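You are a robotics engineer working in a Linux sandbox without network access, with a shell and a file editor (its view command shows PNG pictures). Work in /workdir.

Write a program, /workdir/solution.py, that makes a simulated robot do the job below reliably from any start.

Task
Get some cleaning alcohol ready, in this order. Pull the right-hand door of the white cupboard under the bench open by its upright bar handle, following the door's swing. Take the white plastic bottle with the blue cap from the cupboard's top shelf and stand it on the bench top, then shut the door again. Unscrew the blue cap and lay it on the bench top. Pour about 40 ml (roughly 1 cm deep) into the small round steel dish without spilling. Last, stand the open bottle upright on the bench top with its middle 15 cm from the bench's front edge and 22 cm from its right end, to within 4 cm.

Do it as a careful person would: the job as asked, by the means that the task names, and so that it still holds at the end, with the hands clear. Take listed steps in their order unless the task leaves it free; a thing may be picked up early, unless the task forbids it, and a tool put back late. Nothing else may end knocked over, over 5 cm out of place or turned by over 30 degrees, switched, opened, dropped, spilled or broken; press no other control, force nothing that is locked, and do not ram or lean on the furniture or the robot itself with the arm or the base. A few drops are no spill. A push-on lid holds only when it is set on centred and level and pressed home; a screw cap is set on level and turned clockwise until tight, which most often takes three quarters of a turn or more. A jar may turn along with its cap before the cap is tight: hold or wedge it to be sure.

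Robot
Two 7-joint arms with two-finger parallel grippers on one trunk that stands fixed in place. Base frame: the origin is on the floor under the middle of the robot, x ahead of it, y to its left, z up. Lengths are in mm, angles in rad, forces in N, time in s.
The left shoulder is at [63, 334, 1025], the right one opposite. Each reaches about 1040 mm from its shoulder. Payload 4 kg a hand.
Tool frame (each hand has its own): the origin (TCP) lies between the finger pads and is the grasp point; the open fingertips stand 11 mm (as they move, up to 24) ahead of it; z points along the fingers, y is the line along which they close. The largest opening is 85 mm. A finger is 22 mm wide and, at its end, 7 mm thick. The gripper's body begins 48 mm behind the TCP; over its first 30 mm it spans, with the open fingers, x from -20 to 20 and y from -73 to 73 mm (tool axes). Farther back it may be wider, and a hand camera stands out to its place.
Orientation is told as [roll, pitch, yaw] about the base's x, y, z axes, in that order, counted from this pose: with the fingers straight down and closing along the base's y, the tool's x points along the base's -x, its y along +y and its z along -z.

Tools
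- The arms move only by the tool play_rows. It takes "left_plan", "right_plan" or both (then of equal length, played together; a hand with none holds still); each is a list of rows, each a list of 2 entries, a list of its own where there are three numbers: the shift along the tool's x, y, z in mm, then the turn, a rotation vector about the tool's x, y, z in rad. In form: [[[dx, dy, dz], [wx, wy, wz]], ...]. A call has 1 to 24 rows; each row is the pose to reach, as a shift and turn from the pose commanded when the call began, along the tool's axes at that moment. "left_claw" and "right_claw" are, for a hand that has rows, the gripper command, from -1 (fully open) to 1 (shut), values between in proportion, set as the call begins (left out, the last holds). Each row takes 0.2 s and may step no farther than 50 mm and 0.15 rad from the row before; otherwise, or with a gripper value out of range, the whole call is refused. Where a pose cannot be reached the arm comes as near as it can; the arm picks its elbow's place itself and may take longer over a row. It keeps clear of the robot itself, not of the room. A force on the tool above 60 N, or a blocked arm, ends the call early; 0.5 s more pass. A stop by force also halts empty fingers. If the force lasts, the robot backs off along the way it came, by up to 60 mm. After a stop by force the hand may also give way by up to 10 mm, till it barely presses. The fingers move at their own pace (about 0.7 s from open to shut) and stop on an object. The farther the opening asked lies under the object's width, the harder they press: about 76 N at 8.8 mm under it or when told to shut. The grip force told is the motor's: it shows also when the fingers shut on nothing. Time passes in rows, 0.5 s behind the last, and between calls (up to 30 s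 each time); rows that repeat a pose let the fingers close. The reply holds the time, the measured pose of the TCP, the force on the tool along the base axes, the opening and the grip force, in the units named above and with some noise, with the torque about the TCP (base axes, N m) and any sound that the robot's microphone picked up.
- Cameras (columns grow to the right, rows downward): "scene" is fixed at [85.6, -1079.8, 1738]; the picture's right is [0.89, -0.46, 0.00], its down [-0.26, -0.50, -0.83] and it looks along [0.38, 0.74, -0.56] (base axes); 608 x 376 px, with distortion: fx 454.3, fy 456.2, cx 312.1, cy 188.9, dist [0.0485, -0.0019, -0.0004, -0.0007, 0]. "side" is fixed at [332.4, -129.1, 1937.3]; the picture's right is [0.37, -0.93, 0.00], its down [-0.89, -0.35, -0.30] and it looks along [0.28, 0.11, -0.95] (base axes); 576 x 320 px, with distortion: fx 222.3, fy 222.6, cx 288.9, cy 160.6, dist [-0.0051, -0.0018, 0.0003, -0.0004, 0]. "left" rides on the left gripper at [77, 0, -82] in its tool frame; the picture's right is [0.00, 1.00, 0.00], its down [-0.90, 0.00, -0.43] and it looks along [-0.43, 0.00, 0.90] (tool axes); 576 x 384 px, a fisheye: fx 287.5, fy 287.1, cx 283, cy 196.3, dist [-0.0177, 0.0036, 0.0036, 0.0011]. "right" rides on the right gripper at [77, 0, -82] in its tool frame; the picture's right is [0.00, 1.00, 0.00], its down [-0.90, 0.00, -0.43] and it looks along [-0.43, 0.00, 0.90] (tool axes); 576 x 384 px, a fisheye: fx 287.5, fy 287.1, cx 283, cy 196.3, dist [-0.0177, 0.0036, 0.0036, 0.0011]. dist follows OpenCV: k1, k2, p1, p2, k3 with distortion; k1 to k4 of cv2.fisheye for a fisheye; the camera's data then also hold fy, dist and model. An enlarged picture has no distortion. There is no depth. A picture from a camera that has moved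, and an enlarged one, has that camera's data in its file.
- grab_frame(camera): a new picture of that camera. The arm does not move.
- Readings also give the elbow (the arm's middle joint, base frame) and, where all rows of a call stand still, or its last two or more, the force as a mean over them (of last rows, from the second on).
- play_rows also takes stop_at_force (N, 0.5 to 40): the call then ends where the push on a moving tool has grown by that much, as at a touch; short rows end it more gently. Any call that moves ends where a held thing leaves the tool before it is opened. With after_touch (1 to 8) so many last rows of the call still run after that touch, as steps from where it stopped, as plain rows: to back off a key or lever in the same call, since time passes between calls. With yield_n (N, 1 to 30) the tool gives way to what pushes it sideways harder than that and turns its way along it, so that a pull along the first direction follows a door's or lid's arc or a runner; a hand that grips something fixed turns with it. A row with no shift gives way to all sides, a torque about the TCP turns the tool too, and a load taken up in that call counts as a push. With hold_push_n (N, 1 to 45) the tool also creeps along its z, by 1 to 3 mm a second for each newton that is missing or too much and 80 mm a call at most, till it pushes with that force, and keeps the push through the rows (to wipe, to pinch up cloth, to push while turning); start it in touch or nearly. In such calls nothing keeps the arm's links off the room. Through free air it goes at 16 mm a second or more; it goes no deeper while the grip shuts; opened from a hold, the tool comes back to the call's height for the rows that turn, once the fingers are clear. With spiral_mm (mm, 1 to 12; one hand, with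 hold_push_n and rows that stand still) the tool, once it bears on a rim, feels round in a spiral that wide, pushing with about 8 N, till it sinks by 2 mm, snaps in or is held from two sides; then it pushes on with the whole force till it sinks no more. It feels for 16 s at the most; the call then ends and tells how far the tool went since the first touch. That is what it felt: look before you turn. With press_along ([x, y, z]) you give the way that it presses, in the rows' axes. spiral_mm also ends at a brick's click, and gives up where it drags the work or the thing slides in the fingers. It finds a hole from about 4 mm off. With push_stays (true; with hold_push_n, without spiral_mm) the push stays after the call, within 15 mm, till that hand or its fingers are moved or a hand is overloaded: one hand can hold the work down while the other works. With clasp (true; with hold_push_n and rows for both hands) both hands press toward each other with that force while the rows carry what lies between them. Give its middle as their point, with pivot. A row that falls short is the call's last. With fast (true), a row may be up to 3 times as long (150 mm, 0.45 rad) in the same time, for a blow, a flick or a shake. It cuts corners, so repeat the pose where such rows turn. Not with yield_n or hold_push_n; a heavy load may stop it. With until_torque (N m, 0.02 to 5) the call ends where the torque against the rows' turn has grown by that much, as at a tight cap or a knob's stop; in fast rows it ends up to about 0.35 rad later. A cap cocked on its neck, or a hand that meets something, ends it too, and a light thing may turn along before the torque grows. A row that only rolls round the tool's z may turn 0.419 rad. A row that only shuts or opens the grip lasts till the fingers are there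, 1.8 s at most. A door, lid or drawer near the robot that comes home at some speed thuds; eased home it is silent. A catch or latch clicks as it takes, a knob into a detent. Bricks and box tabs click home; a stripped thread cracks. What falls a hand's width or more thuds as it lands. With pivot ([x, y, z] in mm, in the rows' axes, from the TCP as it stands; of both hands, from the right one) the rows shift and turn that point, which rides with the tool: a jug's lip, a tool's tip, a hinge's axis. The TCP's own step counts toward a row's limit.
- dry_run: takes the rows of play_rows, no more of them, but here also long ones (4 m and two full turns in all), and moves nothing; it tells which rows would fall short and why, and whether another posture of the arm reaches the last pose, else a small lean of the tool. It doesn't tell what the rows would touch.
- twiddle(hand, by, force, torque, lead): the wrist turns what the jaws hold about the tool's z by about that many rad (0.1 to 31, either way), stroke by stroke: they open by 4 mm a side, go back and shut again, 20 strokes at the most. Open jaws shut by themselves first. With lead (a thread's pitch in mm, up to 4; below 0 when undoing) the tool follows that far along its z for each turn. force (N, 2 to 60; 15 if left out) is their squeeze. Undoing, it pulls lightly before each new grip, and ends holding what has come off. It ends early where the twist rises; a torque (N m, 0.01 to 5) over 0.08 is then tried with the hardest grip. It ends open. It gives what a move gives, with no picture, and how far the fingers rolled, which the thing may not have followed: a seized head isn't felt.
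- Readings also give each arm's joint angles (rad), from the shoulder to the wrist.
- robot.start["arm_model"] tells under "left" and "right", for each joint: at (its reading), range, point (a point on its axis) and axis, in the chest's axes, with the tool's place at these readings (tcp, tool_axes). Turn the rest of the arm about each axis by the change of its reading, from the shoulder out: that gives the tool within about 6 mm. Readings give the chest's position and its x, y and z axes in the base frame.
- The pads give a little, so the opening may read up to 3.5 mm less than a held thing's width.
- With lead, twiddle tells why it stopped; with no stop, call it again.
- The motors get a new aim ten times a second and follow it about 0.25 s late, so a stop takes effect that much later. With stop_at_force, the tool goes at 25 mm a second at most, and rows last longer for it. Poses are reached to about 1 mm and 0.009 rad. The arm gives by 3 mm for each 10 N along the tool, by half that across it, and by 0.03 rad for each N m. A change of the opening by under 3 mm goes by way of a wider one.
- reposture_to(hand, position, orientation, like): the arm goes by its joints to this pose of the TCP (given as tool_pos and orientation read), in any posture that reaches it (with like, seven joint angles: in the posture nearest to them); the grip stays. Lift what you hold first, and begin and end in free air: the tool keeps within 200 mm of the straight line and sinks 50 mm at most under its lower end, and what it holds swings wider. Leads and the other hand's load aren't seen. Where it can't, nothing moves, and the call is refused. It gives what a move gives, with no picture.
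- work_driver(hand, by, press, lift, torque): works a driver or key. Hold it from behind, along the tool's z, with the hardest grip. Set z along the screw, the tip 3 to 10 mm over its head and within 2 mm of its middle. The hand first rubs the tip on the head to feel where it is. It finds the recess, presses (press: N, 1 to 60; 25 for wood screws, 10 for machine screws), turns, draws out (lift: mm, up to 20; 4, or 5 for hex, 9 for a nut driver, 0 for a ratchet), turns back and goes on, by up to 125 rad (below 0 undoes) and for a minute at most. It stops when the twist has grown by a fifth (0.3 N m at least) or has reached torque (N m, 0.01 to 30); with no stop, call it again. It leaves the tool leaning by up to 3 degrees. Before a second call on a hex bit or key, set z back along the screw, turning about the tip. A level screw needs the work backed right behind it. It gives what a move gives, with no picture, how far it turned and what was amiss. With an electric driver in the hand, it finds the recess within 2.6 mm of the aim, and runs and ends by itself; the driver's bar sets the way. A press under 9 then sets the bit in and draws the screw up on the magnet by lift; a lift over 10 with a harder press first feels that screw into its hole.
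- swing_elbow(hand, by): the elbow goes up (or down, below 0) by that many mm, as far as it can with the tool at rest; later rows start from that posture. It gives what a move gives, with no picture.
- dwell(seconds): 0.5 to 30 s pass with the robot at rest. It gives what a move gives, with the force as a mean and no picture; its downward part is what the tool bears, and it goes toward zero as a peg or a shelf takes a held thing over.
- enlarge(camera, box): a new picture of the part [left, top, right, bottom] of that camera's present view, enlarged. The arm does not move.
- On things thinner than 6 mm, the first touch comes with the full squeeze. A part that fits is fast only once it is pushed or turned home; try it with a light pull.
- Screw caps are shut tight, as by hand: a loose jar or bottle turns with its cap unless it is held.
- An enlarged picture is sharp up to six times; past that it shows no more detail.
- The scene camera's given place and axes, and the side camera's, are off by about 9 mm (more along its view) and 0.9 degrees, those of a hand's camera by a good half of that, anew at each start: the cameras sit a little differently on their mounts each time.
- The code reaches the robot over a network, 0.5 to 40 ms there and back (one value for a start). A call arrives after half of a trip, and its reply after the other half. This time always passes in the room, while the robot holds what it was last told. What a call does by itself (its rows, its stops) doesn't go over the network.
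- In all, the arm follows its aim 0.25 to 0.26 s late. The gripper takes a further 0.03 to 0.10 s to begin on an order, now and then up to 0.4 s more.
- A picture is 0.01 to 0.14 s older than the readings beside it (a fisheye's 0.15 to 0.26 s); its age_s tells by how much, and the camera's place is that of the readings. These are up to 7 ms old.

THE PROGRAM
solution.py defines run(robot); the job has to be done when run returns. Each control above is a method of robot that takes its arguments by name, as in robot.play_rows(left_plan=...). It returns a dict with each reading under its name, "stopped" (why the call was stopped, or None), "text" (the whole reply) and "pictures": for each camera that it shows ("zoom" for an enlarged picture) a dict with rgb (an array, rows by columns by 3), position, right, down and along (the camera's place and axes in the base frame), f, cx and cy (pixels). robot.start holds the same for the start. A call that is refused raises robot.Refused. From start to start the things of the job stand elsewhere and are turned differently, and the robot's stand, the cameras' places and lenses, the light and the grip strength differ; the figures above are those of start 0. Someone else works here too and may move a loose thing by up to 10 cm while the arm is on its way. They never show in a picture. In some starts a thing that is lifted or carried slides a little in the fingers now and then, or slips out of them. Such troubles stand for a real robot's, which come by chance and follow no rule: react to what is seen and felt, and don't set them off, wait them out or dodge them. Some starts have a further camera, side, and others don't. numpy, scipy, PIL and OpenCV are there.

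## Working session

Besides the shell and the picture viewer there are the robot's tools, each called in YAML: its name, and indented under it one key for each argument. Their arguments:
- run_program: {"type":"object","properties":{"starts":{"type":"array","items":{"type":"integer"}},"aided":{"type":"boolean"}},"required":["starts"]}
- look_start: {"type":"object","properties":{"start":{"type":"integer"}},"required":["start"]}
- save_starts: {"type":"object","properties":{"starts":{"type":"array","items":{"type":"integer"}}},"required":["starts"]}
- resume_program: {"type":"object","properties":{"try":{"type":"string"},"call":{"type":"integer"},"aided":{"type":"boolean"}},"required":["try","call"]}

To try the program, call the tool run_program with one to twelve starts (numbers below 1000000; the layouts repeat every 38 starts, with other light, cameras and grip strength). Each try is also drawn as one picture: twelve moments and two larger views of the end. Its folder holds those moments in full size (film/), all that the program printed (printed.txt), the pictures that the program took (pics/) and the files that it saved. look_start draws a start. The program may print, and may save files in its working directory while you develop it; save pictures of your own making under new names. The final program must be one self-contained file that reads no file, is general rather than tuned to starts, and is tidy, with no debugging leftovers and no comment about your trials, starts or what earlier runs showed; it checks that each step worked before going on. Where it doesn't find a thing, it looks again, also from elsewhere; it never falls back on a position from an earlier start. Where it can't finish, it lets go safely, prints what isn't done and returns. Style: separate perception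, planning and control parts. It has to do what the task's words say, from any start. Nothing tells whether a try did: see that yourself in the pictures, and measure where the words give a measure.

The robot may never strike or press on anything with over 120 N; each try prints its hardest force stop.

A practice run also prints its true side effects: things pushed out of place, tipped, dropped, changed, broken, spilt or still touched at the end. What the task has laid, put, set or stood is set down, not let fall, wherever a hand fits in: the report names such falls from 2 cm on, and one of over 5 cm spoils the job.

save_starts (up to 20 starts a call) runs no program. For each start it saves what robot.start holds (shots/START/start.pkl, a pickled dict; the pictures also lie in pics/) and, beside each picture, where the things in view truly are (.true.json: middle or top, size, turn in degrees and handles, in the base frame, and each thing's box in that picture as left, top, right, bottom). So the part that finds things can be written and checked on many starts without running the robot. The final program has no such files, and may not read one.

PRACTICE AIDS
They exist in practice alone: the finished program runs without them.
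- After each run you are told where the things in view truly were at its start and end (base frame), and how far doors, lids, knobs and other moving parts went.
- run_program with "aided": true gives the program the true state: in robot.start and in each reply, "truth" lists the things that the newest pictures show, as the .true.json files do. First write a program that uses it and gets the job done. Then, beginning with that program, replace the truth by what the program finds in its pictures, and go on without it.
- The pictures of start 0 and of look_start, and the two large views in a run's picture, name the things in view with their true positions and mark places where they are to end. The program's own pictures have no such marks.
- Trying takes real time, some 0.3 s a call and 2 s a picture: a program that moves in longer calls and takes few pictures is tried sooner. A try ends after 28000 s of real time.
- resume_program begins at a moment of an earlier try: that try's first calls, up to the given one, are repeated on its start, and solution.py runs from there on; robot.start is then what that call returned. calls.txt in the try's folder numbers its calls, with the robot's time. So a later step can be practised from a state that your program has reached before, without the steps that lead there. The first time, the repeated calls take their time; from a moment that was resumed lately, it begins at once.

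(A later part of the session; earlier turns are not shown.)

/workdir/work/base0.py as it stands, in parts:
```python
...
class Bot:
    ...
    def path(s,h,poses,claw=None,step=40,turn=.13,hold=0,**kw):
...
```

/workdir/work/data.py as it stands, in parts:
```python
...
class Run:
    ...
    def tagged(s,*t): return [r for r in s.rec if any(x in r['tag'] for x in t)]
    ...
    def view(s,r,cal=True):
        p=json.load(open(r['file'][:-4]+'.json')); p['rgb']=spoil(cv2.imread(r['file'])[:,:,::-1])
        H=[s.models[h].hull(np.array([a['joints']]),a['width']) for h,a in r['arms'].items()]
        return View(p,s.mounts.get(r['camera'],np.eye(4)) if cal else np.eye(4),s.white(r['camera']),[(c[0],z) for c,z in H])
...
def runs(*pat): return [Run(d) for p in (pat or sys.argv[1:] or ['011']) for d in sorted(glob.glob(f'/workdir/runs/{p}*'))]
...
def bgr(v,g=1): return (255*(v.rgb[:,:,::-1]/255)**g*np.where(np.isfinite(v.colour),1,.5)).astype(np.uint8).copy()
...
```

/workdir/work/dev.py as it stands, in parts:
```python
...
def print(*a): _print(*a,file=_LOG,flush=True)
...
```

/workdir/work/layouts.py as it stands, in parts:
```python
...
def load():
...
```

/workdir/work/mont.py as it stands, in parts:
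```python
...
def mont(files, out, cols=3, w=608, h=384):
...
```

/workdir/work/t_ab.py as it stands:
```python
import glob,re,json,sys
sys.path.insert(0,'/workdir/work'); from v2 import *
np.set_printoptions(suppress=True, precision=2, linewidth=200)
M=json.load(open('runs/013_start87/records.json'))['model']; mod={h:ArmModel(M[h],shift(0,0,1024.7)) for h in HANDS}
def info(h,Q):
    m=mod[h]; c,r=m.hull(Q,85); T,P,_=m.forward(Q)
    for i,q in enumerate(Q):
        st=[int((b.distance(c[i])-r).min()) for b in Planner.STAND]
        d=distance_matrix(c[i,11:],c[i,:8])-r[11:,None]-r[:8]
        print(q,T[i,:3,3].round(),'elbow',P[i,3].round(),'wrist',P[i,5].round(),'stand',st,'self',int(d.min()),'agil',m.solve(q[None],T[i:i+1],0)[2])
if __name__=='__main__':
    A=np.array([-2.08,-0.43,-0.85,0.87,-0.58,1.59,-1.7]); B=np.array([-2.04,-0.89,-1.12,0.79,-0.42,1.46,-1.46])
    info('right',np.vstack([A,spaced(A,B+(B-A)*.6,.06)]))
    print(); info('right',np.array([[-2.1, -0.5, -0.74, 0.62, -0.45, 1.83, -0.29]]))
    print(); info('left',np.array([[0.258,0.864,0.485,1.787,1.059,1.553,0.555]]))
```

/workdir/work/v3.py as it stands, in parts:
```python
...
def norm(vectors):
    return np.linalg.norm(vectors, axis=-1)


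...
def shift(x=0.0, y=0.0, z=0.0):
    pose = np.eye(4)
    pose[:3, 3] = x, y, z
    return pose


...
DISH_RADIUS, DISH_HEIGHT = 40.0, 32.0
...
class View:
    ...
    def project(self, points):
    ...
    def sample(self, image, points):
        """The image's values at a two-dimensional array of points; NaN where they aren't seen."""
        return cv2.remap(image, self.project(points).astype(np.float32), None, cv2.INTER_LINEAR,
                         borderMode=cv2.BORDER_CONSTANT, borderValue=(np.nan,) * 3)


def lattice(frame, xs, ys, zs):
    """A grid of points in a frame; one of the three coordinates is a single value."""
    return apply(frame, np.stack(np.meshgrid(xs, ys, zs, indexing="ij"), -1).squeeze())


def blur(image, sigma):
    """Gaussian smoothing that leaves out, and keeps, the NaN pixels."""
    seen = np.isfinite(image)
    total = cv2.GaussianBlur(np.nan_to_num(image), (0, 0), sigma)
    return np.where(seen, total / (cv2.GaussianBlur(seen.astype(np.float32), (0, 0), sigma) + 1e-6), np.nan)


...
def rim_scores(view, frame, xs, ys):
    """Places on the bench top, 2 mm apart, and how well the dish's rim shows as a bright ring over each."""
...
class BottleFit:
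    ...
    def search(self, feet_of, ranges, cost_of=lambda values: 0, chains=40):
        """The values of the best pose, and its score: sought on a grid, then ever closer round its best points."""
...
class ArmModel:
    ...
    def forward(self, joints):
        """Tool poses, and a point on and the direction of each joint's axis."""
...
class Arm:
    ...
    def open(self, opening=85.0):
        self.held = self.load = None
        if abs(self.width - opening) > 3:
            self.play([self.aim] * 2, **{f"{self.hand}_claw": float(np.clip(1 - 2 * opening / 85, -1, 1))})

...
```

```bash
cd /workdir; python3 - <<'E'
import sys; sys.path.insert(0,'work')
from t_ab import *
import matplotlib; matplotlib.use('Agg')
E
python3 - <<'E'
import sys; sys.path.insert(0,'/workdir/work')
from t_ab import *
ok=[];bad=[]
for f in glob.glob('runs/025*/log.txt'):
    for l in open(f):
        m=re.search(r' ([LR]) \[.* q(\[.*?\]) dq([\d.]+) before.* like (\[.*?\])',l)
        if m:
            h='left' if m.group(1)=='L' else 'right'; q=np.array([eval(m.group(2)),eval(m.group(4))]); P=mod[h].forward(q)[1]; s=np.array([1,1 if h=='left' else -1,1])
            d=norm(P[0,3]-P[1,3])
            if d>15: print(h,int(d),'elbow',(P[0,3]*s).round(),'like',(P[1,3]*s).round(),'wrist',(P[0,5]*s).round())
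            elif (P[0,3]*s)[1]<130 and P[0,3,0]<330: ok.append((P[0,3]*s).round())
print(np.array(sorted(map(tuple,ok))).astype(int).tolist())
E
grep -A22 "^def shows_dish" work/src/30_perception.py; grep -B12 -A4 "^   #286 " runs/025_start146/log.txt | cut -c1-200
```

```text
right 91 elbow [ 128.   76. 1353.] like [ 184.   32. 1295.] wrist [ 398.  116. 1509.]
right 15 elbow [ 216.  -61. 1021.] like [ 228.  -56. 1030.] wrist [340. 108. 787.]
right 24 elbow [ 212.  -62. 1004.] like [ 231.  -55. 1017.] wrist [333. 111. 771.]
right 109 elbow [ 154.  -42. 1199.] like [ 173.  -69. 1095.] wrist [ 465.  -83. 1212.]
right 37 elbow [ 159.  -44. 1191.] like [ 163.  -57. 1155.] wrist [ 471.  -75. 1205.]
right 75 elbow [ 156.  -50. 1179.] like [ 168.  -69. 1107.] wrist [ 469.  -79. 1194.]
right 37 elbow [ 161.  -52. 1171.] like [ 165.  -62. 1135.] wrist [ 474.  -70. 1194.]
right 71 elbow [ 154.  -56. 1163.] like [ 169.  -71. 1094.] wrist [ 466.  -81. 1193.]
right 39 elbow [ 134.   21. 1301.] like [ 151.    1. 1272.] wrist [ 423.   30. 1426.]
right 57 elbow [ 128.   66. 1345.] like [ 158.   34. 1308.] wrist [ 403.  112. 1491.]
right 15 elbow [ 106.  229. 1431.] like [ 121.  228. 1428.] wrist [ 110.  473. 1629.]
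right 22 elbow [ 376.   77. 1140.] like [ 385.   80. 1119.] wrist [ 492.  356. 1227.]
right 16 elbow [ 131.  527. 1390.] like [ 144.  533. 1384.] wrist [ 292.  320. 1563.]
left 15 elbow [ 300.  140. 1314.] like [ 312.  143. 1305.] wrist [ 405.  389. 1475.]
left 144 elbow [ 221.   56. 1301.] like [ 286.   11. 1180.] wrist [ 521.  136. 1349.]
left 50 elbow [ 204.   26. 1278.] like [ 215.    0. 1236.] wrist [ 516.   52. 1308.]
left 92 elbow [ 183.   -4. 1250.] like [ 197.  -42. 1167.] wrist [ 496.  -26. 1266.]
left 38 elbow [ 158.  -54. 1167.] like [ 166.  -63. 1131.] wrist [ 465.  -97. 1220.]
left 85 elbow [ 128.  -67. 1147.] like [ 150.  -79. 1065.] wrist [ 430. -143. 1196.]
left 17 elbow [ 155.   24. 1298.] like [ 154.   35. 1310.] wrist [ 466.   69. 1309.]
left 18 elbow [ 170.  122. 1374.] like [ 170.  138. 1383.] wrist [ 475.  155. 1303.]
right 22 elbow [ 363.   44. 1082.] like [ 371.   48. 1061.] wrist [ 453.  339. 1140.]
left 25 elbow [-209.  490. 1306.] like [-227.  475. 1297.] wrist [ -29.  232. 1313.]
left 18 elbow [-184.  567. 1273.] like [-179.  582. 1263.] wrist [ 115.  559. 1371.]
right 17 elbow [ 178.  615. 1312.] like [ 187.  602. 1320.] wrist [ 407.  662. 1101.]
right 15 elbow [ 224.  623. 1279.] like [ 233.  612. 1286.] wrist [ 426.  615. 1039.]
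right 113 elbow [ 178.   91. 1351.] like [ 220.   26. 1268.] wrist [ 465.   33. 1465.]
right 50 elbow [ 232.  -17. 1191.] like [ 244.  -29. 1144.] wrist [ 526. -105. 1256.]
right 42 elbow [ 238.  -22. 1171.] like [ 245.  -33. 1131.] wrist [ 533. -120. 1218.]
right 71 elbow [ 237.  -29. 1155.] like [ 250.  -40. 1086.] wrist [ 531. -135. 1193.]
right 17 elbow [ 165.  119. 1373.] like [ 167.  104. 1364.] wrist [ 479.  127. 1369.]
right 25 elbow [ 142.  116. 1378.] like [ 149.   96. 1364.] wrist [ 435.  222. 1418.]
right 21 elbow [ 128.  196. 1418.] like [ 132.  176. 1410.] wrist [ 436.  251. 1389.]
right 15 elbow [ 210.   91. 1338.] like [ 207.   79. 1329.] wrist [ 345.  222. 1086.]
[[79, -87, 1078], [79, -71, 1150], [93, -24, 1251], [96, -12, 1268], [100, -83, 1097], [115, -77, 1118], [120, 1, 1280], [122, 5, 1285], [123, -45, 1206], [124, -24, 1243], [124, 5, 1285], [126, -2, 1275], [126, 62, 1343], [136, -6, 1266], [147, 26, 1303], [148, 45, 1322], [148, 85, 1355], [150, -10, 1256], [153, 103, 1367], [155, 67, 1340], [156, 83, 1351], [156, 107, 1368], [157, 86, 1354], [158, 63, 1335], [159, 86, 1353], [160, 14, 1284], [160, 64, 1335], [163, 73, 1342], [166, -21, 1232], [168, -15, 1240], [168, 12, 1279], [168, 69, 1337], [169, 19, 1286], [170, 108, 1365], [170, 110, 1366], [172, -57, 1148], [179, -42, 1183], [181, -43, 1177], [181, 125, 1372], [183, 45, 1308], [184, 2, 1257], [187, 105, 1357], [188, -34, 1193], [189, 106, 1357], [189, 119, 1365], [190, 119, 1365], [191, 86, 1342], [192, 19, 1277], [194, 103, 1353], [195, 100, 1350], [198, 126, 1366], [200, 12, 1262], [201, 81, 1334], [203, 12, 1261], [205, 84, 1334], [207, 39, 1291], [209, 43, 1295], [210, 28, 1277], [211, 2, 1242], [211, 60, 1311], [215, 21, 1264], [216, 72, 1319], [219, 39, 1283], [221, 94, 1334], [223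, 83, 1324], [225, 77, 1318], [226, 6, 1237], [227, 8, 1237], [235, 99, 1329], [238, 13, 1237], [238, 51, 1285], [239, 37, 1268], [242, 91, 1319], [244, 92, 1319], [245, 71, 1300], [245, 86, 1314], [245, 95, 1320], [245, 119, 1339], [248, 112, 1332], [249, 12, 1226], [252, 92, 1314], [252, 124, 1337], [253, 40, 1261], [254, 19, 1232], [259, -10, 1174], [266, 121, 1326], [270, -24, 1111], [273, 62, 1270], [276, 55, 1259], [279, 1, 1170], [282, 126, 1318], [285, 116, 1309], [297, 84, 1271], [300, -9, 958], [308, -6, 976], [327, 9, 1079], [328, 75, 1226], [328, 120, 1272], [329, 124, 1274]]
def shows_dish(view, place):
    """Whether the dish still stands at that place. A part of its rim will do, unless it shows better nearby."""
    places, scores = rim_scores(view, shift(*place[:2]), (-110, 110), (-110, 110))
    return scores[norm(places - place) < 12].max() > max(0.02, scores.max() - 0.1)


def find_handle(view, door):
    """How far the bar lies from its place on that door frame, by its two edges and the door's; or None."""
    sideways = unit(np.cross(UP, apply(door, HANDLE) - view.position))
    offsets = np.arange(-18, 18.1, 0.5)

    def slopes(place, aside):
        line = apply(door, [(*place[:2], HANDLE[2] + z) for z in range(-75, 75)])
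        strip = view.sample(view.grey, line + (offsets + aside)[:, None, None] * sideways)
        profiles = strip.reshape(len(offsets), -1, 15).mean(2)
        return np.nan_to_num(ndimage.gaussian_filter1d(profiles, 1.2, axis=0, order=1))

    door_edge = np.sort(np.tanh(np.abs(slopes((0, DOOR_WIDTH), 0)) / 0.03))[:, -5:].mean(1)
    score = ndimage.maximum_filter1d(door_edge, 7)
    for side in (-1, 1):
        edge = np.tanh(-side * slopes(HANDLE, side * HANDLE_WIDTH / 2) / 0.007)
        score *= ndimage.maximum_filter1d(np.maximum(edge, -0.8 * edge).mean(1), 3)
    best = np.argmax(ndimage.gaussian_filter1d(score, 1) / (1 + (offsets / 12) ** 2))
   #277 t=609.6 [743] dwell {'seconds': 0.5}  left_mean force: [-0.09, -0.22, -0.01] | right_mean force: [0.01, 0.01, -0.02]
   #278 t=609.6 [744] grab_frame {'camera': 'left'}  
SEE find_standing_bottle [121, 510, 940] err [-0.3 -0.8] 0.54 0
   #279 t=611.5 [747] play_rows L [621.8, 187.8, 1006.1] F[-0.5, -0.2, 0.9] T[-0.02, 0.01, 0.0] w85.1/0.0 q[-1.83, -1.45, -1.61, 1.32, -0.07, 1.05, -1.48] 
   #280 t=613.5 [750] play_rows {'left_claw': -0.06} L [621.7, 188.1, 1006.5] F[-1.0, 0.4, 0.0] T[-0.05, 0.01, 0.03] w50.7/42.7 q[-1.83, -1.45, -1.61, 1.32, -0.07, 1.05, -1.48] 
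   #281 t=614.6 [752] play_rows L [621.0, 187.4, 1021.7] F[0.4, 0.5, -1.6] T[-0.03, -0.03, -0.01] w50.7/42.7 q[-1.83, -1.43, -1.59, 1.32, -0.06, 1.05, -1.46] 
   #282 t=615.6 [754] dwell {'seconds': 0.5}  left_mean force: [-0.03, -0.1, -1.46] | right_mean force: [0.03, 0.29, -0.03]
   #283 t=615.6 [755] grab_frame {'camera': 'left'}  
SEE find_held_bottle [ 0.1  1.  -0.3 -1.5] err [ 0.1 -0.4 -0.4] 0.45 0
BEGIN hold the bottle ready 1 ('left', np.float64(1.0))
   #284 t=617.5 [758] play_rows L [620.1, 186.0, 1061.4] F[-0.2, -0.9, -1.5] T[0.03, -0.04, 0.01] w50.2/41.6 q[-1.83, -1.36, -1.58, 1.3, -0.02, 1.08, -1.42] 
   #285 t=623.0 [769] play_rows L [628.9, -161.2, 1061.2] F[0.0, -0.3, -1.3] T[0.01, 0.01, 0.0] w50.2/40.3 q[-1.78, -1.4, -1.65, 0.59, -0.06, 1.27, -1.41] 
   #286 t=624.8 [774] play_rows L [622.6, -191.8, 1049.0] F[2.7, 0.5, 34.3] T[-0.06, -0.26, 0.03] w50.2/40.3 q[-1.76, -1.52, -1.55, 0.55, -0.01, 1.24, -1.56] 
FORCE [2.7, 0.5, 34.3]
FAILURE the left hand fell short
Trying again: the left hand fell short.
   #287 t=630.2 [787] play_rows L [591.2, 97.5, 1047.2] F[1.9, -4.7, 16.0] T[-0.15, -0.23, -0.04] w49.8/38.9 q[-1.66, -1.38, -1.59, 1.31, -0.04, 1.06, -1.41] Traceback (most recent call last):
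  File "<stdin>", line 3, in <module>
ModuleNotFoundError: No module named 'matplotlib'
```

```bash
cd /workdir; grep -A52 "^   #287 " runs/025_start146/log.txt | grep -v dwell | sed 's/ q\[.*//' | cut -c1-170; grep -h "SEE find_held" runs/025*/summary.txt | cut -c1-120; grep -n "CARRY_HEIGHT =" work/src/*.py; grep -A6 "^def firmly_held" work/src/*.py
```

```text
   #287 t=630.2 [787] play_rows L [591.2, 97.5, 1047.2] F[1.9, -4.7, 16.0] T[-0.15, -0.23, -0.04] w49.8/38.9
FORCE [1.9, -4.7, 16.0]
FAILURE the left hand fell short
Trying again: the left hand fell short.
   #288 t=634.6 [795] play_rows L [498.3, 344.7, 1052.4] F[-0.9, 0.4, -1.7] T[-0.02, 0.0, 0.02] w49.8/39.2
BEGIN look at the bench 105 ('right', np.float64(1.0))
   #289 t=640.1 [807] play_rows R [562.9, -413.5, 1200.6] F[-0.2, -0.6, -0.5] T[-0.02, 0.01, 0.0] w85.1/0.2
   #290 t=643.9 [815] play_rows R [614.8, -187.6, 1159.2] F[0.7, -0.4, 0.2] T[-0.02, -0.03, -0.02] w85.1/0.1
   #291 t=645.6 [819] reposture_to R [616.5, -188.9, 1159.2] F[-0.1, 0.3, 0.2] T[0.0, -0.02, 0.04] w85.1/0.0
   #292 t=648.5 [824] play_rows R [575.8, -1.6, 1136.0] F[0.0, -0.4, 0.7] T[-0.01, 0.0, 0.0] w85.1/0.1
   #293 t=649.4 [826] reposture_to R [576.0, -1.0, 1136.4] F[-0.4, 1.2, -0.2] T[0.03, 0.02, 0.02] w85.1/0.1
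   #295 t=650.4 [829] grab_frame {'camera': 'right'}  
SEE find_dish [204, 394, 940] err [ 0.1 -1.8]  0
BEGIN draw the hand clear 74 ('right', np.float64(0.49))
   #296 t=656.0 [841] play_rows R [585.8, -366.8, 1189.1] F[0.4, 0.5, 0.2] T[0.04, -0.01, -0.01] w85.1/0.1
   #297 t=661.0 [851] play_rows R [379.3, -590.9, 1249.7] F[-0.3, -0.2, 0.2] T[0.0, -0.03, 0.0] w85.1/0.0
   #298 t=662.0 [853] reposture_to R [379.7, -590.8, 1249.4] F[0.1, 1.0, -0.2] T[0.0, 0.01, 0.02] w85.1/0.0
   #299 t=663.7 [856] play_rows R [250.4, -620.1, 1281.7] F[-0.6, 0.1, 0.4] T[0.01, 0.0, 0.01] w85.1/0.1
   #300 t=664.5 [858] reposture_to R [250.5, -619.9, 1279.8] F[0.4, 0.6, -0.2] T[-0.02, 0.0, 0.01] w85.1/0.0
BEGIN look at the bench 96 ('right', np.float64(1.0))
   #301 t=669.9 [870] play_rows R [572.8, -409.1, 1181.3] F[0.7, -0.2, 0.1] T[0.02, 0.0, 0.02] w85.1/0.0
   #302 t=671.4 [872] play_rows R [598.9, -342.7, 1167.2] F[0.0, -0.3, 0.0] T[0.02, -0.02, 0.0] w85.1/0.1
   #303 t=673.1 [876] reposture_to R [599.5, -343.9, 1167.8] F[0.2, 0.2, 0.0] T[0.0, -0.01, 0.02] w85.1/0.0
   #304 t=678.0 [887] play_rows R [575.6, -0.1, 1136.4] F[-0.1, -0.7, -0.4] T[0.0, -0.01, 0.06] w85.1/0.0
   #305 t=679.2 [891] reposture_to R [576.1, -1.1, 1135.7] F[0.7, -0.1, 0.6] T[0.0, 0.02, 0.01] w85.1/0.1
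   #307 t=680.2 [894] grab_frame {'camera': 'right'}  
SEE find_dish [204, 396, 940] err [0.1 0.2]  0
BEGIN draw the hand clear 68 ('right', np.float64(0.49))
   #308 t=685.8 [904] play_rows R [573.3, -406.7, 1184.6] F[0.5, 0.2, -0.1] T[-0.02, -0.01, 0.02] w85.1/0.0
   #309 t=690.7 [912] play_rows R [337.6, -610.3, 1254.6] F[-0.6, 0.3, -0.5] T[0.04, -0.05, 0.01] w85.1/0.1
   #310 t=692.0 [915] reposture_to R [338.1, -609.9, 1254.4] F[-0.6, 0.4, 0.4] T[0.0, -0.01, 0.0] w85.1/0.0
   #311 t=693.3 [917] play_rows R [250.6, -619.4, 1279.9] F[-0.5, 0.5, -0.6] T[-0.04, -0.03, 0.0] w85.1/0.1
   #313 t=694.3 [919] grab_frame {'camera': 'left'}  
SEE find_held_bottle [-39.4  -0.2   7.3  -3.2] err [-0.1 -0.7 -5.2] 0.47 0
BEGIN set the bottle down 43 ('left', np.float64(1.0))
   #314 t=696.6 [925] play_rows L [498.5, 341.6, 1091.9] F[0.0, -0.1, -1.7] T[-0.03, 0.0, 0.03] w49.8/39.3
   #315 t=699.1 [929] play_rows L [578.4, 242.7, 1091.4] F[-0.4, -0.9, 0.7] T[0.03, 0.02, -0.01] w45.8/0.0
TEXT stopped in row 10 (left hand): the held thing left the tool; the commanded pose is now the measured one
FAILURE the bottle has slipped out of the hand
Trying again: the bottle has slipped out of the hand.
   #316 t=700.5 [931] play_rows {'left_claw': -0.9} L [577.7, 244.2, 1091.2] F[-0.3, 0.8, -0.3] T[-0.01, 0.01, 0.02] w80.7/0.0
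   #317 t=702.0 [932] play_rows L [546.3, 175.2, 1101.4] F[-0.2, 0.2, 0.1] T[0.0, 0.01, 0.01] w80.7/0.0
BEGIN look at the bench 213 ('left', np.float64(1.0))
   #318 t=706.1 [937] play_rows L [574.0, 351.5, 1228.7] F[0.5, -0.3, 0.8] T[0.0, 0.01, 0.0] w80.7/0.1
   #319 t=707.5 [938] reposture_to L [575.2, 349.8, 1229.3] F[-0.2, 1.2, 0.4] T[-0.04, 0.03, 0.0] w80.7/0.1
   #320 t=710.2 [940] play_rows L [622.9, 383.6, 1161.5] F[0.6, -0.8, 0.2] T[-0.01, -0.01, -0.03] w80.7/0.1
   #321 t=711.6 [942] reposture_to L [622.5, 384.9, 1160.6] F[-0.8, -0.1, 0.1] T[-0.02, 0.02, -0.02] w80.7/0.0
   #322 t=717.0 [948] play_rows L [595.6, 268.4, 1261.0] F[0.0, -0.3, -0.2] T[0.0, -0.02, 0.03] w80.7/0.1
   #323 t=717.7 [949] reposture_to L [596.3, 268.8, 1261.0] F[0.0, -0.2, 0.6] T[0.04, 0.02, -0.03] w80.7/0.0
   #324 t=720.2 [951] play_rows L [573.0, 237.1, 1284.1] F[-1.0, -0.1, 0.3] T[0.0, -0.03, -0.01] w80.7/0.1
#262 SEE find_held_bottle [-17.    0.8   2.   -0.6] err [ 0.2 -0.1 -0.7] 0.55 0
#349 SEE find_held_bottle [-1.4  1.  -4.9  3.5] err [ 1.8 -0.   0. ] 0.48 65
#173 SEE find_held_bottle [-9.   0.8 -4.6  3.5] err [-0.   0.1 -0.6] 0.47 3
#313 SEE find_held_bottle [-39.4  -0.2   7.3  -3.2] err [-0.1 -0.7 -5.2] 0.47 0
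#453 SEE find_held_bottle [-2.9  0.5 -3.3  1.9] err [-1.1  0.3 -0.2] 0.5 77
#373 SEE find_held_bottle [-0.7 -0.1 -3.6  0.3] err [ 0.8 -0.1 -1.6] 0.5 0
#169 SEE find_held_bottle [-4.1  1.3 -2.2  0.8] err [ 0.1 -0.  -0.4] 0.57 1
#185 SEE find_held_bottle [-21.9   1.8  -4.7   6.9] err [ 0.8  0.2 -1.8] 0.42 8
#183 SEE find_held_bottle [-3.1  1.3 -1.5  0.9] err [-0.4  0.1 -0.3] 0.53 1
#345 SEE find_held_bottle [-4.4  1.2 -0.7  0.6] err [-0.5 -0.4 -0.5] 0.62 17
work/src/45_strokes.py:7:CARRY_HEIGHT = 55.0  # of the bottle's foot above the bench top
work/src/20_workplace.py:def firmly_held(load):
work/src/20_workplace.py-    """Whether the pads are still below the bottle's shoulder, and its axis well behind the fingertips."""
work/src/20_workplace.py-    return grasp_height(load) < 85 and apply(load, grasp_height(load) * UP)[2] < 13
work/src/20_workplace.py-
work/src/20_workplace.py-
work/src/20_workplace.py-@dataclass
work/src/20_workplace.py-class Box:
```

```bash
cd /workdir; grep -B3 -A34 "^def rim_scores" work/src/30_perception.py | head -70; cat work/t_dish.py; cat work/data.py; cat work/mont.py
```

```text
    return points[::4, ::4][clear[::4, ::4]]


def rim_scores(view, frame, xs, ys):
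    """Places on the bench top, 2 mm apart, and how well the dish's rim shows as a bright ring over each."""
    cell, border = 2.0, 22
    ticks = (np.arange(low - border * cell, high + border * cell, cell) for low, high in (xs, ys))
    points = lattice(frame, *ticks, BENCH_TOP)
    grey = view.sample(blur(view.grey, 0.7), points + DISH_HEIGHT * UP)
    rim, beyond = (circles(grey, (DISH_RADIUS + change) / cell, 48) for change in (-0.5, 3.5))
    scores, inner = np.nan_to_num(np.tanh((rim - beyond) / 0.15) - 0.35).mean(0), np.s_[border:-border, border:-border]
    return points[inner].reshape(-1, 3), scores[inner].ravel()


def find_dish(views, bench):
    """The dish's place, from the view that shows it best; or None."""
    places, scores = map(np.concatenate, zip(*(rim_scores(view, bench, (14, 436), (14, 1056)) for view in views)))
    return places[scores.argmax()] if scores.max() > 0.41 else None


def shows_dish(view, place):
    """Whether the dish still stands at that place. A part of its rim will do, unless it shows better nearby."""
    places, scores = rim_scores(view, shift(*place[:2]), (-110, 110), (-110, 110))
    return scores[norm(places - place) < 12].max() > max(0.02, scores.max() - 0.1)


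def find_handle(view, door):
    """How far the bar lies from its place on that door frame, by its two edges and the door's; or None."""
    sideways = unit(np.cross(UP, apply(door, HANDLE) - view.position))
    offsets = np.arange(-18, 18.1, 0.5)

    def slopes(place, aside):
        line = apply(door, [(*place[:2], HANDLE[2] + z) for z in range(-75, 75)])
        strip = view.sample(view.grey, line + (offsets + aside)[:, None, None] * sideways)
        profiles = strip.reshape(len(offsets), -1, 15).mean(2)
        return np.nan_to_num(ndimage.gaussian_filter1d(profiles, 1.2, axis=0, order=1))

    door_edge = np.sort(np.tanh(np.abs(slopes((0, DOOR_WIDTH), 0)) / 0.03))[:, -5:].mean(1)
exec(open('/workdir/work/data.py').read())
np.set_printoptions(precision=2)
rng=np.random.default_rng(0); P=[];N=[];nm=[];O=[]
for R in runs():
  rs=[r for r in R.tagged('check_aim','pour') if r['truth'].get('steel dish') and r['truth'].get('alcohol bottle',{}).get('tilt',0)>50]
  for r in rs:
    v=R.view(r); d=np.r_[r['truth']['steel dish']['centre'][:2],940.]
    p,s=rim_scores(v,shift(*d[:2]+rng.normal(0,1,2)),(-110,110),(-110,110)); near=norm(p-d)<12
    P.append((s[near].max(),s[near].max()-s.max())); nm.append((R.name,r['call']))
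    a=rng.random()*6.28; off=rng.uniform(20,100)
    if shows_dish(v,d+off*np.array([np.cos(a),np.sin(a),0])): print('false',R.name,r['call'],round(off),r['truth']['alcohol bottle']['tilt'])
  rs=[r for r in R.tagged('view_of','survey')[2:] if r['truth'].get('steel dish') and r['camera'] in HANDS]
  o=[]
  for r in rs[:9]:
    p,s=rim_scores(R.view(r),R.B,(14,436),(14,1056)); d=np.r_[r['truth']['steel dish']['centre'][:2],940.]; near=norm(p-d)<12
    o.append((s[near].max(),s[~near].max()))
  o=np.array(o); O.append((o[:,0].max(),o[-1,0],o[:,1].max()))
print(np.array(O).T)
P=np.array(P); print(np.percentile(P,[0,1,5,50],axis=0).T); print([nm[i] for i in np.argsort(P[:,0])[:3]])
import os; os.environ['OMP_NUM_THREADS']=os.environ['OPENBLAS_NUM_THREADS']='1'
import sys,glob,time,json; sys.path.insert(0,'/workdir/work')
for f in sorted(glob.glob('/workdir/work/src/*.py')): exec(compile(open(f).read(),f,'exec'))
from mont import mont
np.set_printoptions(suppress=True,precision=1,linewidth=200)
def spoil(im):
    c,g,b,n=(float(os.environ.get(k,d)) for k,d in (('CAST',0),('GAIN',1),('BLUR',0),('NOISE',0)))
    im=im*np.exp([-c/2,0,c/2])*g
    if b: im=cv2.GaussianBlur(im,(0,0),b)
    return np.clip(im+np.random.default_rng(0).normal(0,n,im.shape),0,255)
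class Run:
    def __init__(s,d):
        s.name=os.path.basename(d); D=json.load(open(d+'/records.json')); s.rec=D['rec']; s.D=D
        F=[f for f in sorted(glob.glob(d+'/pics/*.png'),key=lambda f:int(os.path.basename(f).split('_')[0])) if not os.path.basename(f).startswith('000')]
        for r,f in zip(s.rec,F): r['file']=f
        s.rec=s.rec[:len(F)]; s.T={}
        for r in s.rec[::-1]: s.T.update(r['truth'])
        s.models={h:ArmModel(D['model'][h],shift(0,0,1024.8)) for h in HANDS}
        s.B=np.array(D['bench'])
        if s.T: s.B=shift(*s.T['right bench cupboard door']['pivot'][:2],0)@turn(z=(s.T['repair bench']['yaw']+90)*DEG)@shift(-60,-47,0)
        s.mounts={k:np.array(v) for k,v in (json.load(open(f'/workdir/work/mounts_{s.name}.json')) if os.path.exists(f'/workdir/work/mounts_{s.name}.json') else D['mounts']).items()}; s.dir=d
    def tagged(s,*t): return [r for r in s.rec if any(x in r['tag'] for x in t)]
    def white(s,h):
        W=s.__dict__.setdefault('W',{})
        if h not in W: W[h]=np.zeros(3); W[h]=find_white([s.view(r) for r in s.tagged('survey') if r['camera']==h][1:5]) if h in HANDS else W[h]
        return W[h]
    def view(s,r,cal=True):
        p=json.load(open(r['file'][:-4]+'.json')); p['rgb']=spoil(cv2.imread(r['file'])[:,:,::-1])
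        H=[s.models[h].hull(np.array([a['joints']]),a['width']) for h,a in r['arms'].items()]
        return View(p,s.mounts.get(r['camera'],np.eye(4)) if cal else np.eye(4),s.white(r['camera']),[(c[0],z) for c,z in H])
    def uv(s,p): return apply(invert(s.B),p)
def runs(*pat): return [Run(d) for p in (pat or sys.argv[1:] or ['011']) for d in sorted(glob.glob(f'/workdir/runs/{p}*'))]
def berr(B,T):
    if B is None: return None
    D=invert(T)@B; return np.array([D[0,3],D[1,3],np.arctan2(D[1,0],D[0,0])/DEG]).round(1).tolist()
def bgr(v,g=1): return (255*(v.rgb[:,:,::-1]/255)**g*np.where(np.isfinite(v.colour),1,.5)).astype(np.uint8).copy()
def drawfit(v,foot,capped,im=None,col=(0,0,255)):
    im=bgr(v,.8) if im is None else im; B=BottleFit(v,capped)
    for m in (B.RIMS,B.WALLS,marks([B.RING],np.linspace(-1.5,1.5,20)),*([B.CAP_WALLS,B.CAP_RIM] if capped else [])):
        for p in v.project(B.locate(foot[None],m)[0][0]): cv2.circle(im,tuple(p.round().astype(int)),1,col,-1)
    return im
import sys, cv2, numpy as np
def mont(files, out, cols=3, w=608, h=384):
    ims=[]
    for f in files:
        im=cv2.imread(f) if isinstance(f,str) else f
        s=min(w/im.shape[1],h/im.shape[0])
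        im=cv2.resize(im,None,fx=s,fy=s,interpolation=cv2.INTER_AREA if s<1 else cv2.INTER_CUBIC)
        c=np.zeros((h,w,3),np.uint8); c[:min(h,im.shape[0]),:min(w,im.shape[1])]=im[:h,:w]
        if isinstance(f,str): cv2.putText(c,f[-32:],(3,12),0,0.45,(0,255,255),1)
        ims.append(c)
    while len(ims)%cols: ims.append(np.zeros((h,w,3),np.uint8))
    cv2.imwrite(out,np.vstack([np.hstack(ims[i:i+cols]) for i in range(0,len(ims),cols)]))
if __name__=='__main__':
    mont(sys.argv[5:],sys.argv[1],int(sys.argv[2]),int(sys.argv[3]),int(sys.argv[4]))
```

```bash
cd /workdir; cat > /tmp/t.py <<'E'
exec(open('/workdir/work/data.py').read())
R=runs('025_start40')[0]; ims=[]
for r in R.tagged('check_aim'):
    v=R.view(r); d=np.r_[R.T['steel dish']['centre'][:2],940.]
    p,s=rim_scores(v,shift(*d[:2]),(-110,110),(-110,110)); near=norm(p-d)<12
    if r['call']<620: print(r['call'],round(s[near].max(),2),round(s.max(),2),(p[s.argmax()]-d)[:2],r['truth'].get('alcohol bottle',{}).get('tilt'))
    if r['call'] in (391,454,610,890):
        im=bgr(v,.8)
        for c,col in ((d,(0,255,0)),(p[s.argmax()],(0,0,255))):
            for a in np.linspace(0,6.28,24): cv2.circle(im,tuple(v.project(c+[DISH_RADIUS*np.cos(a),DISH_RADIUS*np.sin(a),DISH_HEIGHT]).round().astype(int)),1,col,-1)
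        ims.append(im)
mont(ims,'/tmp/m.png',2,576,384)
E
python3 /tmp/t.py; grep -B16 -A1 "^   #518 " runs/025_start40/log.txt | sed 's/ T\[.*//' | cut -c1-150
```

```text
357 0.61 0.61 [0. 0.] 58
361 0.57 0.57 [0. 0.] 60
365 0.52 0.52 [0. 0.] 63
370 0.51 0.51 [0. 0.] 65
374 0.44 0.44 [0. 0.] 68
379 0.39 0.39 [0. 0.] 70
383 0.25 0.25 [0. 0.] 73
387 0.09 0.14 [  8. -44.] 75
391 0.04 0.1 [ 12. -44.] 78
420 0.64 0.64 [0. 0.] 58
425 0.56 0.56 [0. 0.] 60
429 0.54 0.54 [0. 0.] 63
433 0.51 0.51 [0. 0.] 65
437 0.43 0.43 [0. 0.] 68
441 0.33 0.33 [0. 0.] 70
445 0.23 0.23 [0. 0.] 72
450 0.06 0.11 [64. 38.] 75
454 0.02 0.13 [ 12. -48.] 78
479 0.64 0.64 [0. 0.] 57
483 0.6 0.6 [0. 0.] 60
487 0.53 0.53 [0. 0.] 62
491 0.51 0.51 [0. 0.] 65
495 0.44 0.44 [0. 0.] 68
500 0.36 0.36 [0. 0.] 70
504 0.23 0.23 [0. 0.] 73
508 0.07 0.11 [64. 38.] 75
512 0.01 0.11 [ 12. -48.] 78
516 -0.01 0.09 [  4. -90.] 80
543 0.63 0.63 [0. 0.] 58
548 0.64 0.64 [0. 0.] 59
553 0.61 0.61 [0. 0.] 60
557 0.61 0.61 [0. 0.] 61
561 0.52 0.52 [0. 0.] 62
565 0.52 0.52 [0. 0.] 64
569 0.51 0.51 [0. 0.] 65
573 0.51 0.51 [0. 0.] 66
577 0.48 0.48 [0. 0.] 67
581 0.45 0.45 [0. 0.] 68
585 0.42 0.42 [0. 0.] 69
589 0.33 0.33 [0. 0.] 70
593 0.28 0.28 [0. 0.] 71
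597 0.23 0.23 [0. 0.] 73
601 0.17 0.17 [0. 0.] 73
605 0.07 0.12 [66. 30.] 75
610 0.05 0.11 [-72. -24.] 76
   #506 t=1642.6 [2153] dwell {'seconds': 12}  left_mean force: [0.08, -0.03, -1.5] | right_mean force: [0.01, -0.02, 0.07]
   #507 t=1643.7 [2154] dwell {'seconds': 0.5}  left_mean force: [-0.02, 0.29, -1.65] | right_mean force: [-0.09, -0.04, -0.22]
   #508 t=1643.7 [2155] grab_frame {'camera': 'left'}  
SEE find_held_bottle [-0.2  0.3 -0.8 -1.3] err [0.2 0.2 0. ] 0.5 75
   #509 t=1645.3 [2159] play_rows L [461.6, 344.3, 1008.2] F[1.4, 0.8, -1.7]
   #510 t=1657.9 [2169] dwell {'seconds': 12}  left_mean force: [-0.04, -0.09, -1.58] | right_mean force: [0.03, 0.07, 0.07]
   #511 t=1658.9 [2170] dwell {'seconds': 0.5}  left_mean force: [0.03, -0.14, -1.56] | right_mean force: [-0.25, 0.19, 0.16]
   #512 t=1658.9 [2171] grab_frame {'camera': 'left'}  
SEE find_held_bottle [-0.2  0.3 -0.2 -1.4] err [ 0.2  0.  -0. ] 0.5 78
   #513 t=1660.6 [2175] play_rows L [461.9, 344.0, 1008.4] F[-0.4, -0.1, -2.1]
   #514 t=1673.1 [2215] dwell {'seconds': 12}  left_mean force: [0.06, 0.02, -1.49] | right_mean force: [-0.03, 0.07, -0.06]
   #515 t=1674.1 [2218] dwell {'seconds': 0.5}  left_mean force: [0.13, -0.2, -1.38] | right_mean force: [0.09, -0.15, -0.06]
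   #516 t=1674.1 [2219] grab_frame {'camera': 'left'}  
SEE find_held_bottle [-0.1  0.4 -0.3 -1.5] err [-0.8  0.1 -0. ] 0.51 80
FAILURE the dish is not under the bottle
   #517 t=1676.8 [2229] play_rows L [468.3, 343.2, 1039.4] F[0.5, -0.1, -0.8]
   #518 t=1707.3 [2253] dwell {'seconds': 30}  left_mean force: [-0.01, 0.02, -1.31] | right_mean force: [0.02, -0.01, 0.01]
SCALES onset 80.3 fit 2.0 weighed 25.2 ['70.5:1']
```

View /tmp/m.png

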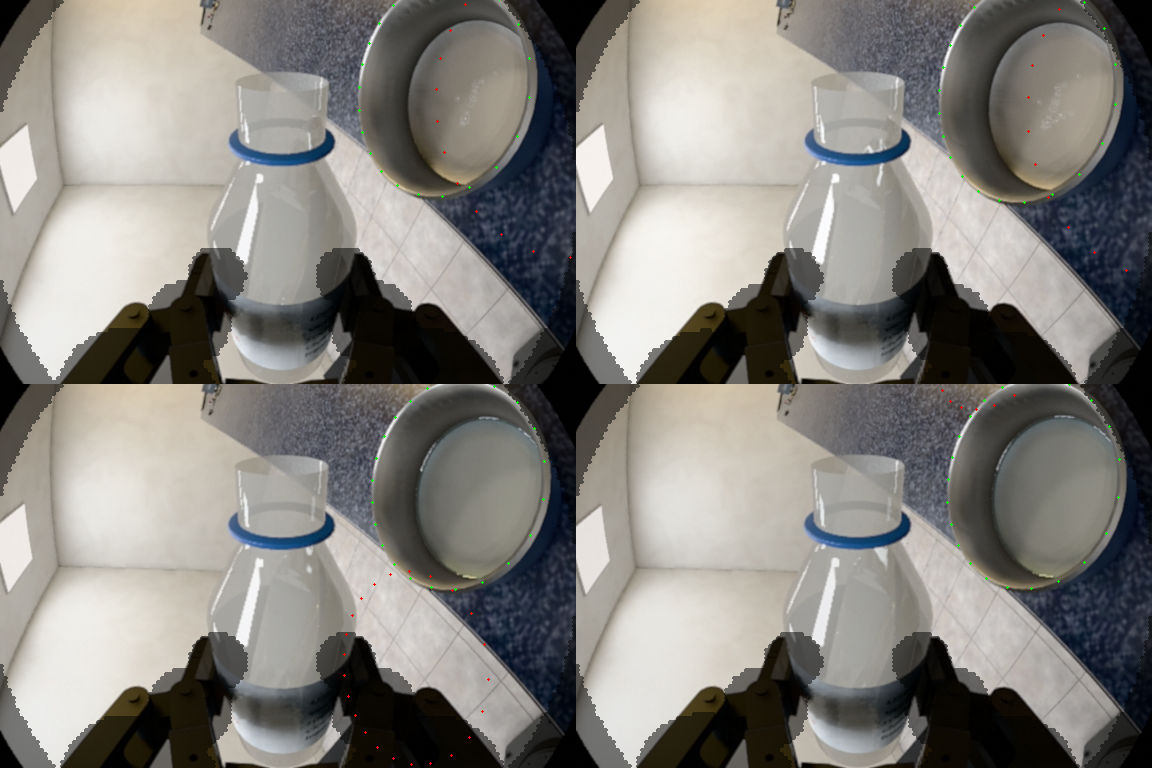

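```bash
cd /workdir; sed -n 1,75p work/src/30_perception.py; grep -A22 "^def find_bare_spots" work/src/30_perception.py; cat work/src/38_dose.py; grep "seconds': 30" runs/025_start40/log.txt | sed 's/|.*//' | awk '{print $1,$NF}' | tr '\n' ' '
```

```text
# ======================================================================================
# Perception
# ======================================================================================

class View:
    """A picture with its camera. Pixels that show no part of the room are NaN in `colour`."""

    def __init__(self, picture, mount, white, hulls):
        stated = shift(*picture["position"])
        stated[:3, :3] = np.array([picture["right"], picture["down"], picture["along"]]).T
        self.stated, self.pose = stated, stated @ mount
        self.matrix = np.array([[picture["f"], 0, picture["cx"]],
                                [0, picture.get("fy", picture["f"]), picture["cy"]], [0, 0, 1.0]])
        self.distortion = np.array(picture.get("dist", np.zeros(5)), float)
        self.fisheye = picture.get("model") == "fisheye"
        self.rgb, self.white = np.asarray(picture["rgb"], np.float32), np.float32(white)
        self.colour = np.log(self.rgb + 12)
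        self.colour[self.covered(hulls)] = np.nan
        self.grey = self.colour.mean(2)

    @property
    def position(self):
        return self.pose[:3, 3]

    def brightest(self, share):
        """The mean colour of that brightest share of the picture."""
        return self.colour[self.grey >= np.nanquantile(self.grey, 1 - share)].mean(0)

    def rays(self, pixels):
        undistort = cv2.fisheye.undistortPoints if self.fisheye else cv2.undistortPoints
        flat = undistort(np.array(pixels, float).reshape(-1, 1, 2), self.matrix, self.distortion)[:, 0]
        return unit(np.c_[flat, np.ones(len(flat))]) @ self.pose[:3, :3].T

    def covered(self, hulls):
        """Mask of the pixels beyond the lens's circle or behind the robot's hull spheres."""
        height, width = self.rgb.shape[:2]
        rows, columns = np.mgrid[2:height:4, 2:width:4]
        rays = self.rays(np.dstack([columns, rows]))
        mask = rays @ self.pose[:3, 2] < np.cos(59 * DEG)
        for centres, radii in hulls:
            offsets = centres - self.position
            outside = norm(offsets) > radii
            tangents = np.sqrt(norm(offsets[outside]) ** 2 - radii[outside] ** 2)
            mask |= (rays @ offsets[outside].T > tangents).any(1)
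        return cv2.resize(mask.reshape(rows.shape).astype(np.uint8), (width, height)) > 0

    def project(self, points):
        x, y, z = np.moveaxis((points - self.position) @ self.pose[:3, :3], -1, 0)
        if self.fisheye:
            radius = np.hypot(x, y) + 1e-9
            angle = np.arctan2(radius, z)
            scale = angle * np.polyval([*self.distortion[::-1], 1], angle ** 2) / radius
            x, y = x * scale, y * scale
        else:
            k1, k2, p1, p2, k3 = self.distortion
            depth = np.maximum(z, 0.45 * np.hypot(x, y) + 1e-9)
            x, y = x / depth, y / depth
            square = x * x + y * y
            scale = np.polyval([k3, k2, k1, 1], square) + 2 * p1 * y + 2 * p2 * x
            x, y = x * scale + p2 * square, y * scale + p1 * square
        return np.stack([x, y], -1) * np.diag(self.matrix)[:2] + self.matrix[:2, 2]

    def sample(self, image, points):
        """The image's values at a two-dimensional array of points; NaN where they aren't seen."""
        return cv2.remap(image, self.project(points).astype(np.float32), None, cv2.INTER_LINEAR,
                         borderMode=cv2.BORDER_CONSTANT, borderValue=(np.nan,) * 3)


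def lattice(frame, xs, ys, zs):
    """A grid of points in a frame; one of the three coordinates is a single value."""
    return apply(frame, np.stack(np.meshgrid(xs, ys, zs, indexing="ij"), -1).squeeze())


def blur(image, sigma):
    """Gaussian smoothing that leaves out, and keeps, the NaN pixels."""
def find_bare_spots(views, bench):
    """Points of the bench top's front part with no edge and no thing within a hand's breadth."""
    cell = 2.5
    points = lattice(bench, np.arange(0, 330, cell), np.arange(0, 860, cell), BENCH_TOP)
    plain, seen = np.zeros((2, *points.shape[:2]))
    for view in views:
        colour = view.sample(view.colour, points)
        plain += norm(blur(colour, 2.5) - blur(colour, 10)) < 0.3
        seen += np.isfinite(colour[..., 0])
    clear = ndimage.distance_transform_edt(np.pad(plain > seen / 2, 1))[1:-1, 1:-1] * cell > 55
    return points[::4, ::4][clear[::4, ::4]]


def rim_scores(view, frame, xs, ys):
    """Places on the bench top, 2 mm apart, and how well the dish's rim shows as a bright ring over each."""
    cell, border = 2.0, 22
    ticks = (np.arange(low - border * cell, high + border * cell, cell) for low, high in (xs, ys))
    points = lattice(frame, *ticks, BENCH_TOP)
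    grey = view.sample(blur(view.grey, 0.7), points + DISH_HEIGHT * UP)
    rim, beyond = (circles(grey, (DISH_RADIUS + change) / cell, 48) for change in (-0.5, 3.5))
    scores, inner = np.nan_to_num(np.tanh((rim - beyond) / 0.15) - 0.35).mean(0), np.s_[border:-border, border:-border]
    return points[inner].reshape(-1, 3), scores[inner].ravel()

class Scales:
    """Tells how much has run out of the bottle, from noisy weighings at growing tilts."""

    NEWTONS_PER_ML = 0.79 * 9.81e-3
    ML_PER_RADIAN = 518.0  # what runs out as the bottle is tipped on from where it begins to pour
    NOISE = 6.0  # ml

    def __init__(self):
        self.weighings = []

    def note(self, tilt, seconds, upward_force):
        self.weighings.append((tilt, seconds, upward_force / self.NEWTONS_PER_ML))

    def fit(self):
        """The tilt at which pouring began, and the reading before that."""
        tilts, seconds, readings = np.array(self.weighings).T
        onsets = np.linspace(tilts[0], tilts[-1], 500)
        tares = readings - self.ML_PER_RADIAN * np.maximum(tilts - onsets[:, None], 0)
        tare = np.average(tares, axis=1, weights=seconds)
        best = np.argmin((tares - tare[:, None]) ** 2 @ seconds)
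        return onsets[best], tare[best]

    def poured(self):
        return self.ML_PER_RADIAN * (self.weighings[-1][0] - self.fit()[0])

    def confirmed(self, upward_force):
        """The amount poured, unless a last weighing with the bottle raised again belies it."""
        weighed = upward_force / self.NEWTONS_PER_ML - self.fit()[1]
        amount = self.poured() if abs(weighed - self.poured()) < 13 else weighed
        return amount if amount > self.NOISE else 0.0


#355 -1.5] #368 -1.56] #377 -1.46] #393 -1.48] #418 -1.53] #423 -1.46] #448 -1.46] #456 -1.44] #477 -1.5] #498 -1.5] #518 -1.31] #541 -1.38] #546 -1.42] #551 -1.4] #608 -1.41] #612 -1.37] #632 -1.41] #637 -1.39] #646 -1.36] #683 -1.46] #703 -1.37] #728 -1.37] #765 -1.4] #801 -1.41] #824 -1.32] #892 -1.38] #910 -1.43] #927 -1.43] #932 -1.43] #949 -1.38] #954 -1.4] #986 -1.42] 
```

```bash
cd /workdir; cat > /tmp/t.py <<'E'
exec(open('/workdir/work/data.py').read())
import pickle
rng=np.random.default_rng(0); D=[]
def feats(v,d):
    p,s=rim_scores(v,shift(*d[:2]),(-110,110),(-110,110)); near=norm(p-d)<12
    t=np.arange(-24,25,2.); pts=lattice(shift(*d[:2]),t,t,940+DISH_HEIGHT)
    c=v.sample(v.colour,pts)-v.white; g=v.sample(v.grey,pts)
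    rough=np.abs(v.sample(blur(v.grey,1.0)-blur(v.grey,3),pts))
    return s[near].max(),s.max(),np.isfinite(g).mean(),np.nanmedian(c[...,2]-c[...,0]),np.nanmedian(rough),np.nanquantile(c[...,2]-c[...,0],.7)
for R in runs(*sys.argv[2:]):
  if 'steel dish' not in R.T: continue
  rs=[r for r in R.tagged('check_aim','pour') if r['truth'].get('alcohol bottle',{}).get('tilt',0)>50][:20]
  for i,r in enumerate(rs):
    v=R.view(r); d=np.r_[R.T['steel dish']['centre'][:2],940.]
    a=rng.random()*6.28; off=rng.uniform(25,100)
    D.append((R.name,r['call'],i,off,feats(v,d+np.r_[rng.normal(0,1,2),0]),feats(v,d+off*np.array([np.cos(a),np.sin(a),0]))))
pickle.dump(D,open(sys.argv[1],'wb'))
E
(python3 /tmp/t.py /tmp/d1.pkl 012 2>/dev/null & python3 /tmp/t.py /tmp/d2.pkl 013 025 2>/dev/null; wait); python3 - <<'E'
import pickle,numpy as np
np.set_printoptions(suppress=True,precision=3,linewidth=200)
D=pickle.load(open('/tmp/d1.pkl','rb'))+pickle.load(open('/tmp/d2.pkl','rb'))
P=np.array([d[4] for d in D]);N=np.array([d[5] for d in D]); I=np.array([d[2] for d in D]); print(len(D))
print('here max seen blue rough blue70')
print(np.nanpercentile(P,[0,1,5,50,95,99,100],axis=0)); print(np.nanpercentile(N,[0,5,20,50,95,100],axis=0))
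print(np.sort(P[I==0,0]))
E
```

```text
318
here max seen blue rough blue70
[[-0.002  0.092  0.027 -0.131  0.002 -0.047]
 [ 0.079  0.11   0.667 -0.098  0.003 -0.036]
 [ 0.174  0.174  0.75  -0.074  0.003 -0.031]
 [ 0.419  0.419  1.    -0.01   0.006  0.021]
 [ 0.639  0.639  1.     0.063  0.01   0.079]
 [ 0.649  0.649  1.     0.082  0.013  0.099]
 [ 0.65   0.65   1.     0.105  0.045  0.117]]
[[-0.336  0.094  0.    -0.328  0.001 -0.222]
 [-0.195  0.195  0.    -0.072  0.005 -0.023]
 [-0.103  0.32   0.033 -0.004  0.016  0.026]
 [-0.016  0.418  0.611  0.11   0.048  0.267]
 [ 0.086  0.636  1.     0.469  0.101  0.575]
 [ 0.194  0.649  1.     0.672  0.19   0.798]]
[0.203 0.216 0.268 0.269 0.38  0.486 0.49  0.491 0.513 0.518 0.546 0.553 0.59  0.597 0.599 0.623 0.624 0.627 0.63  0.631 0.632 0.641 0.65  0.65  0.65 ]
```

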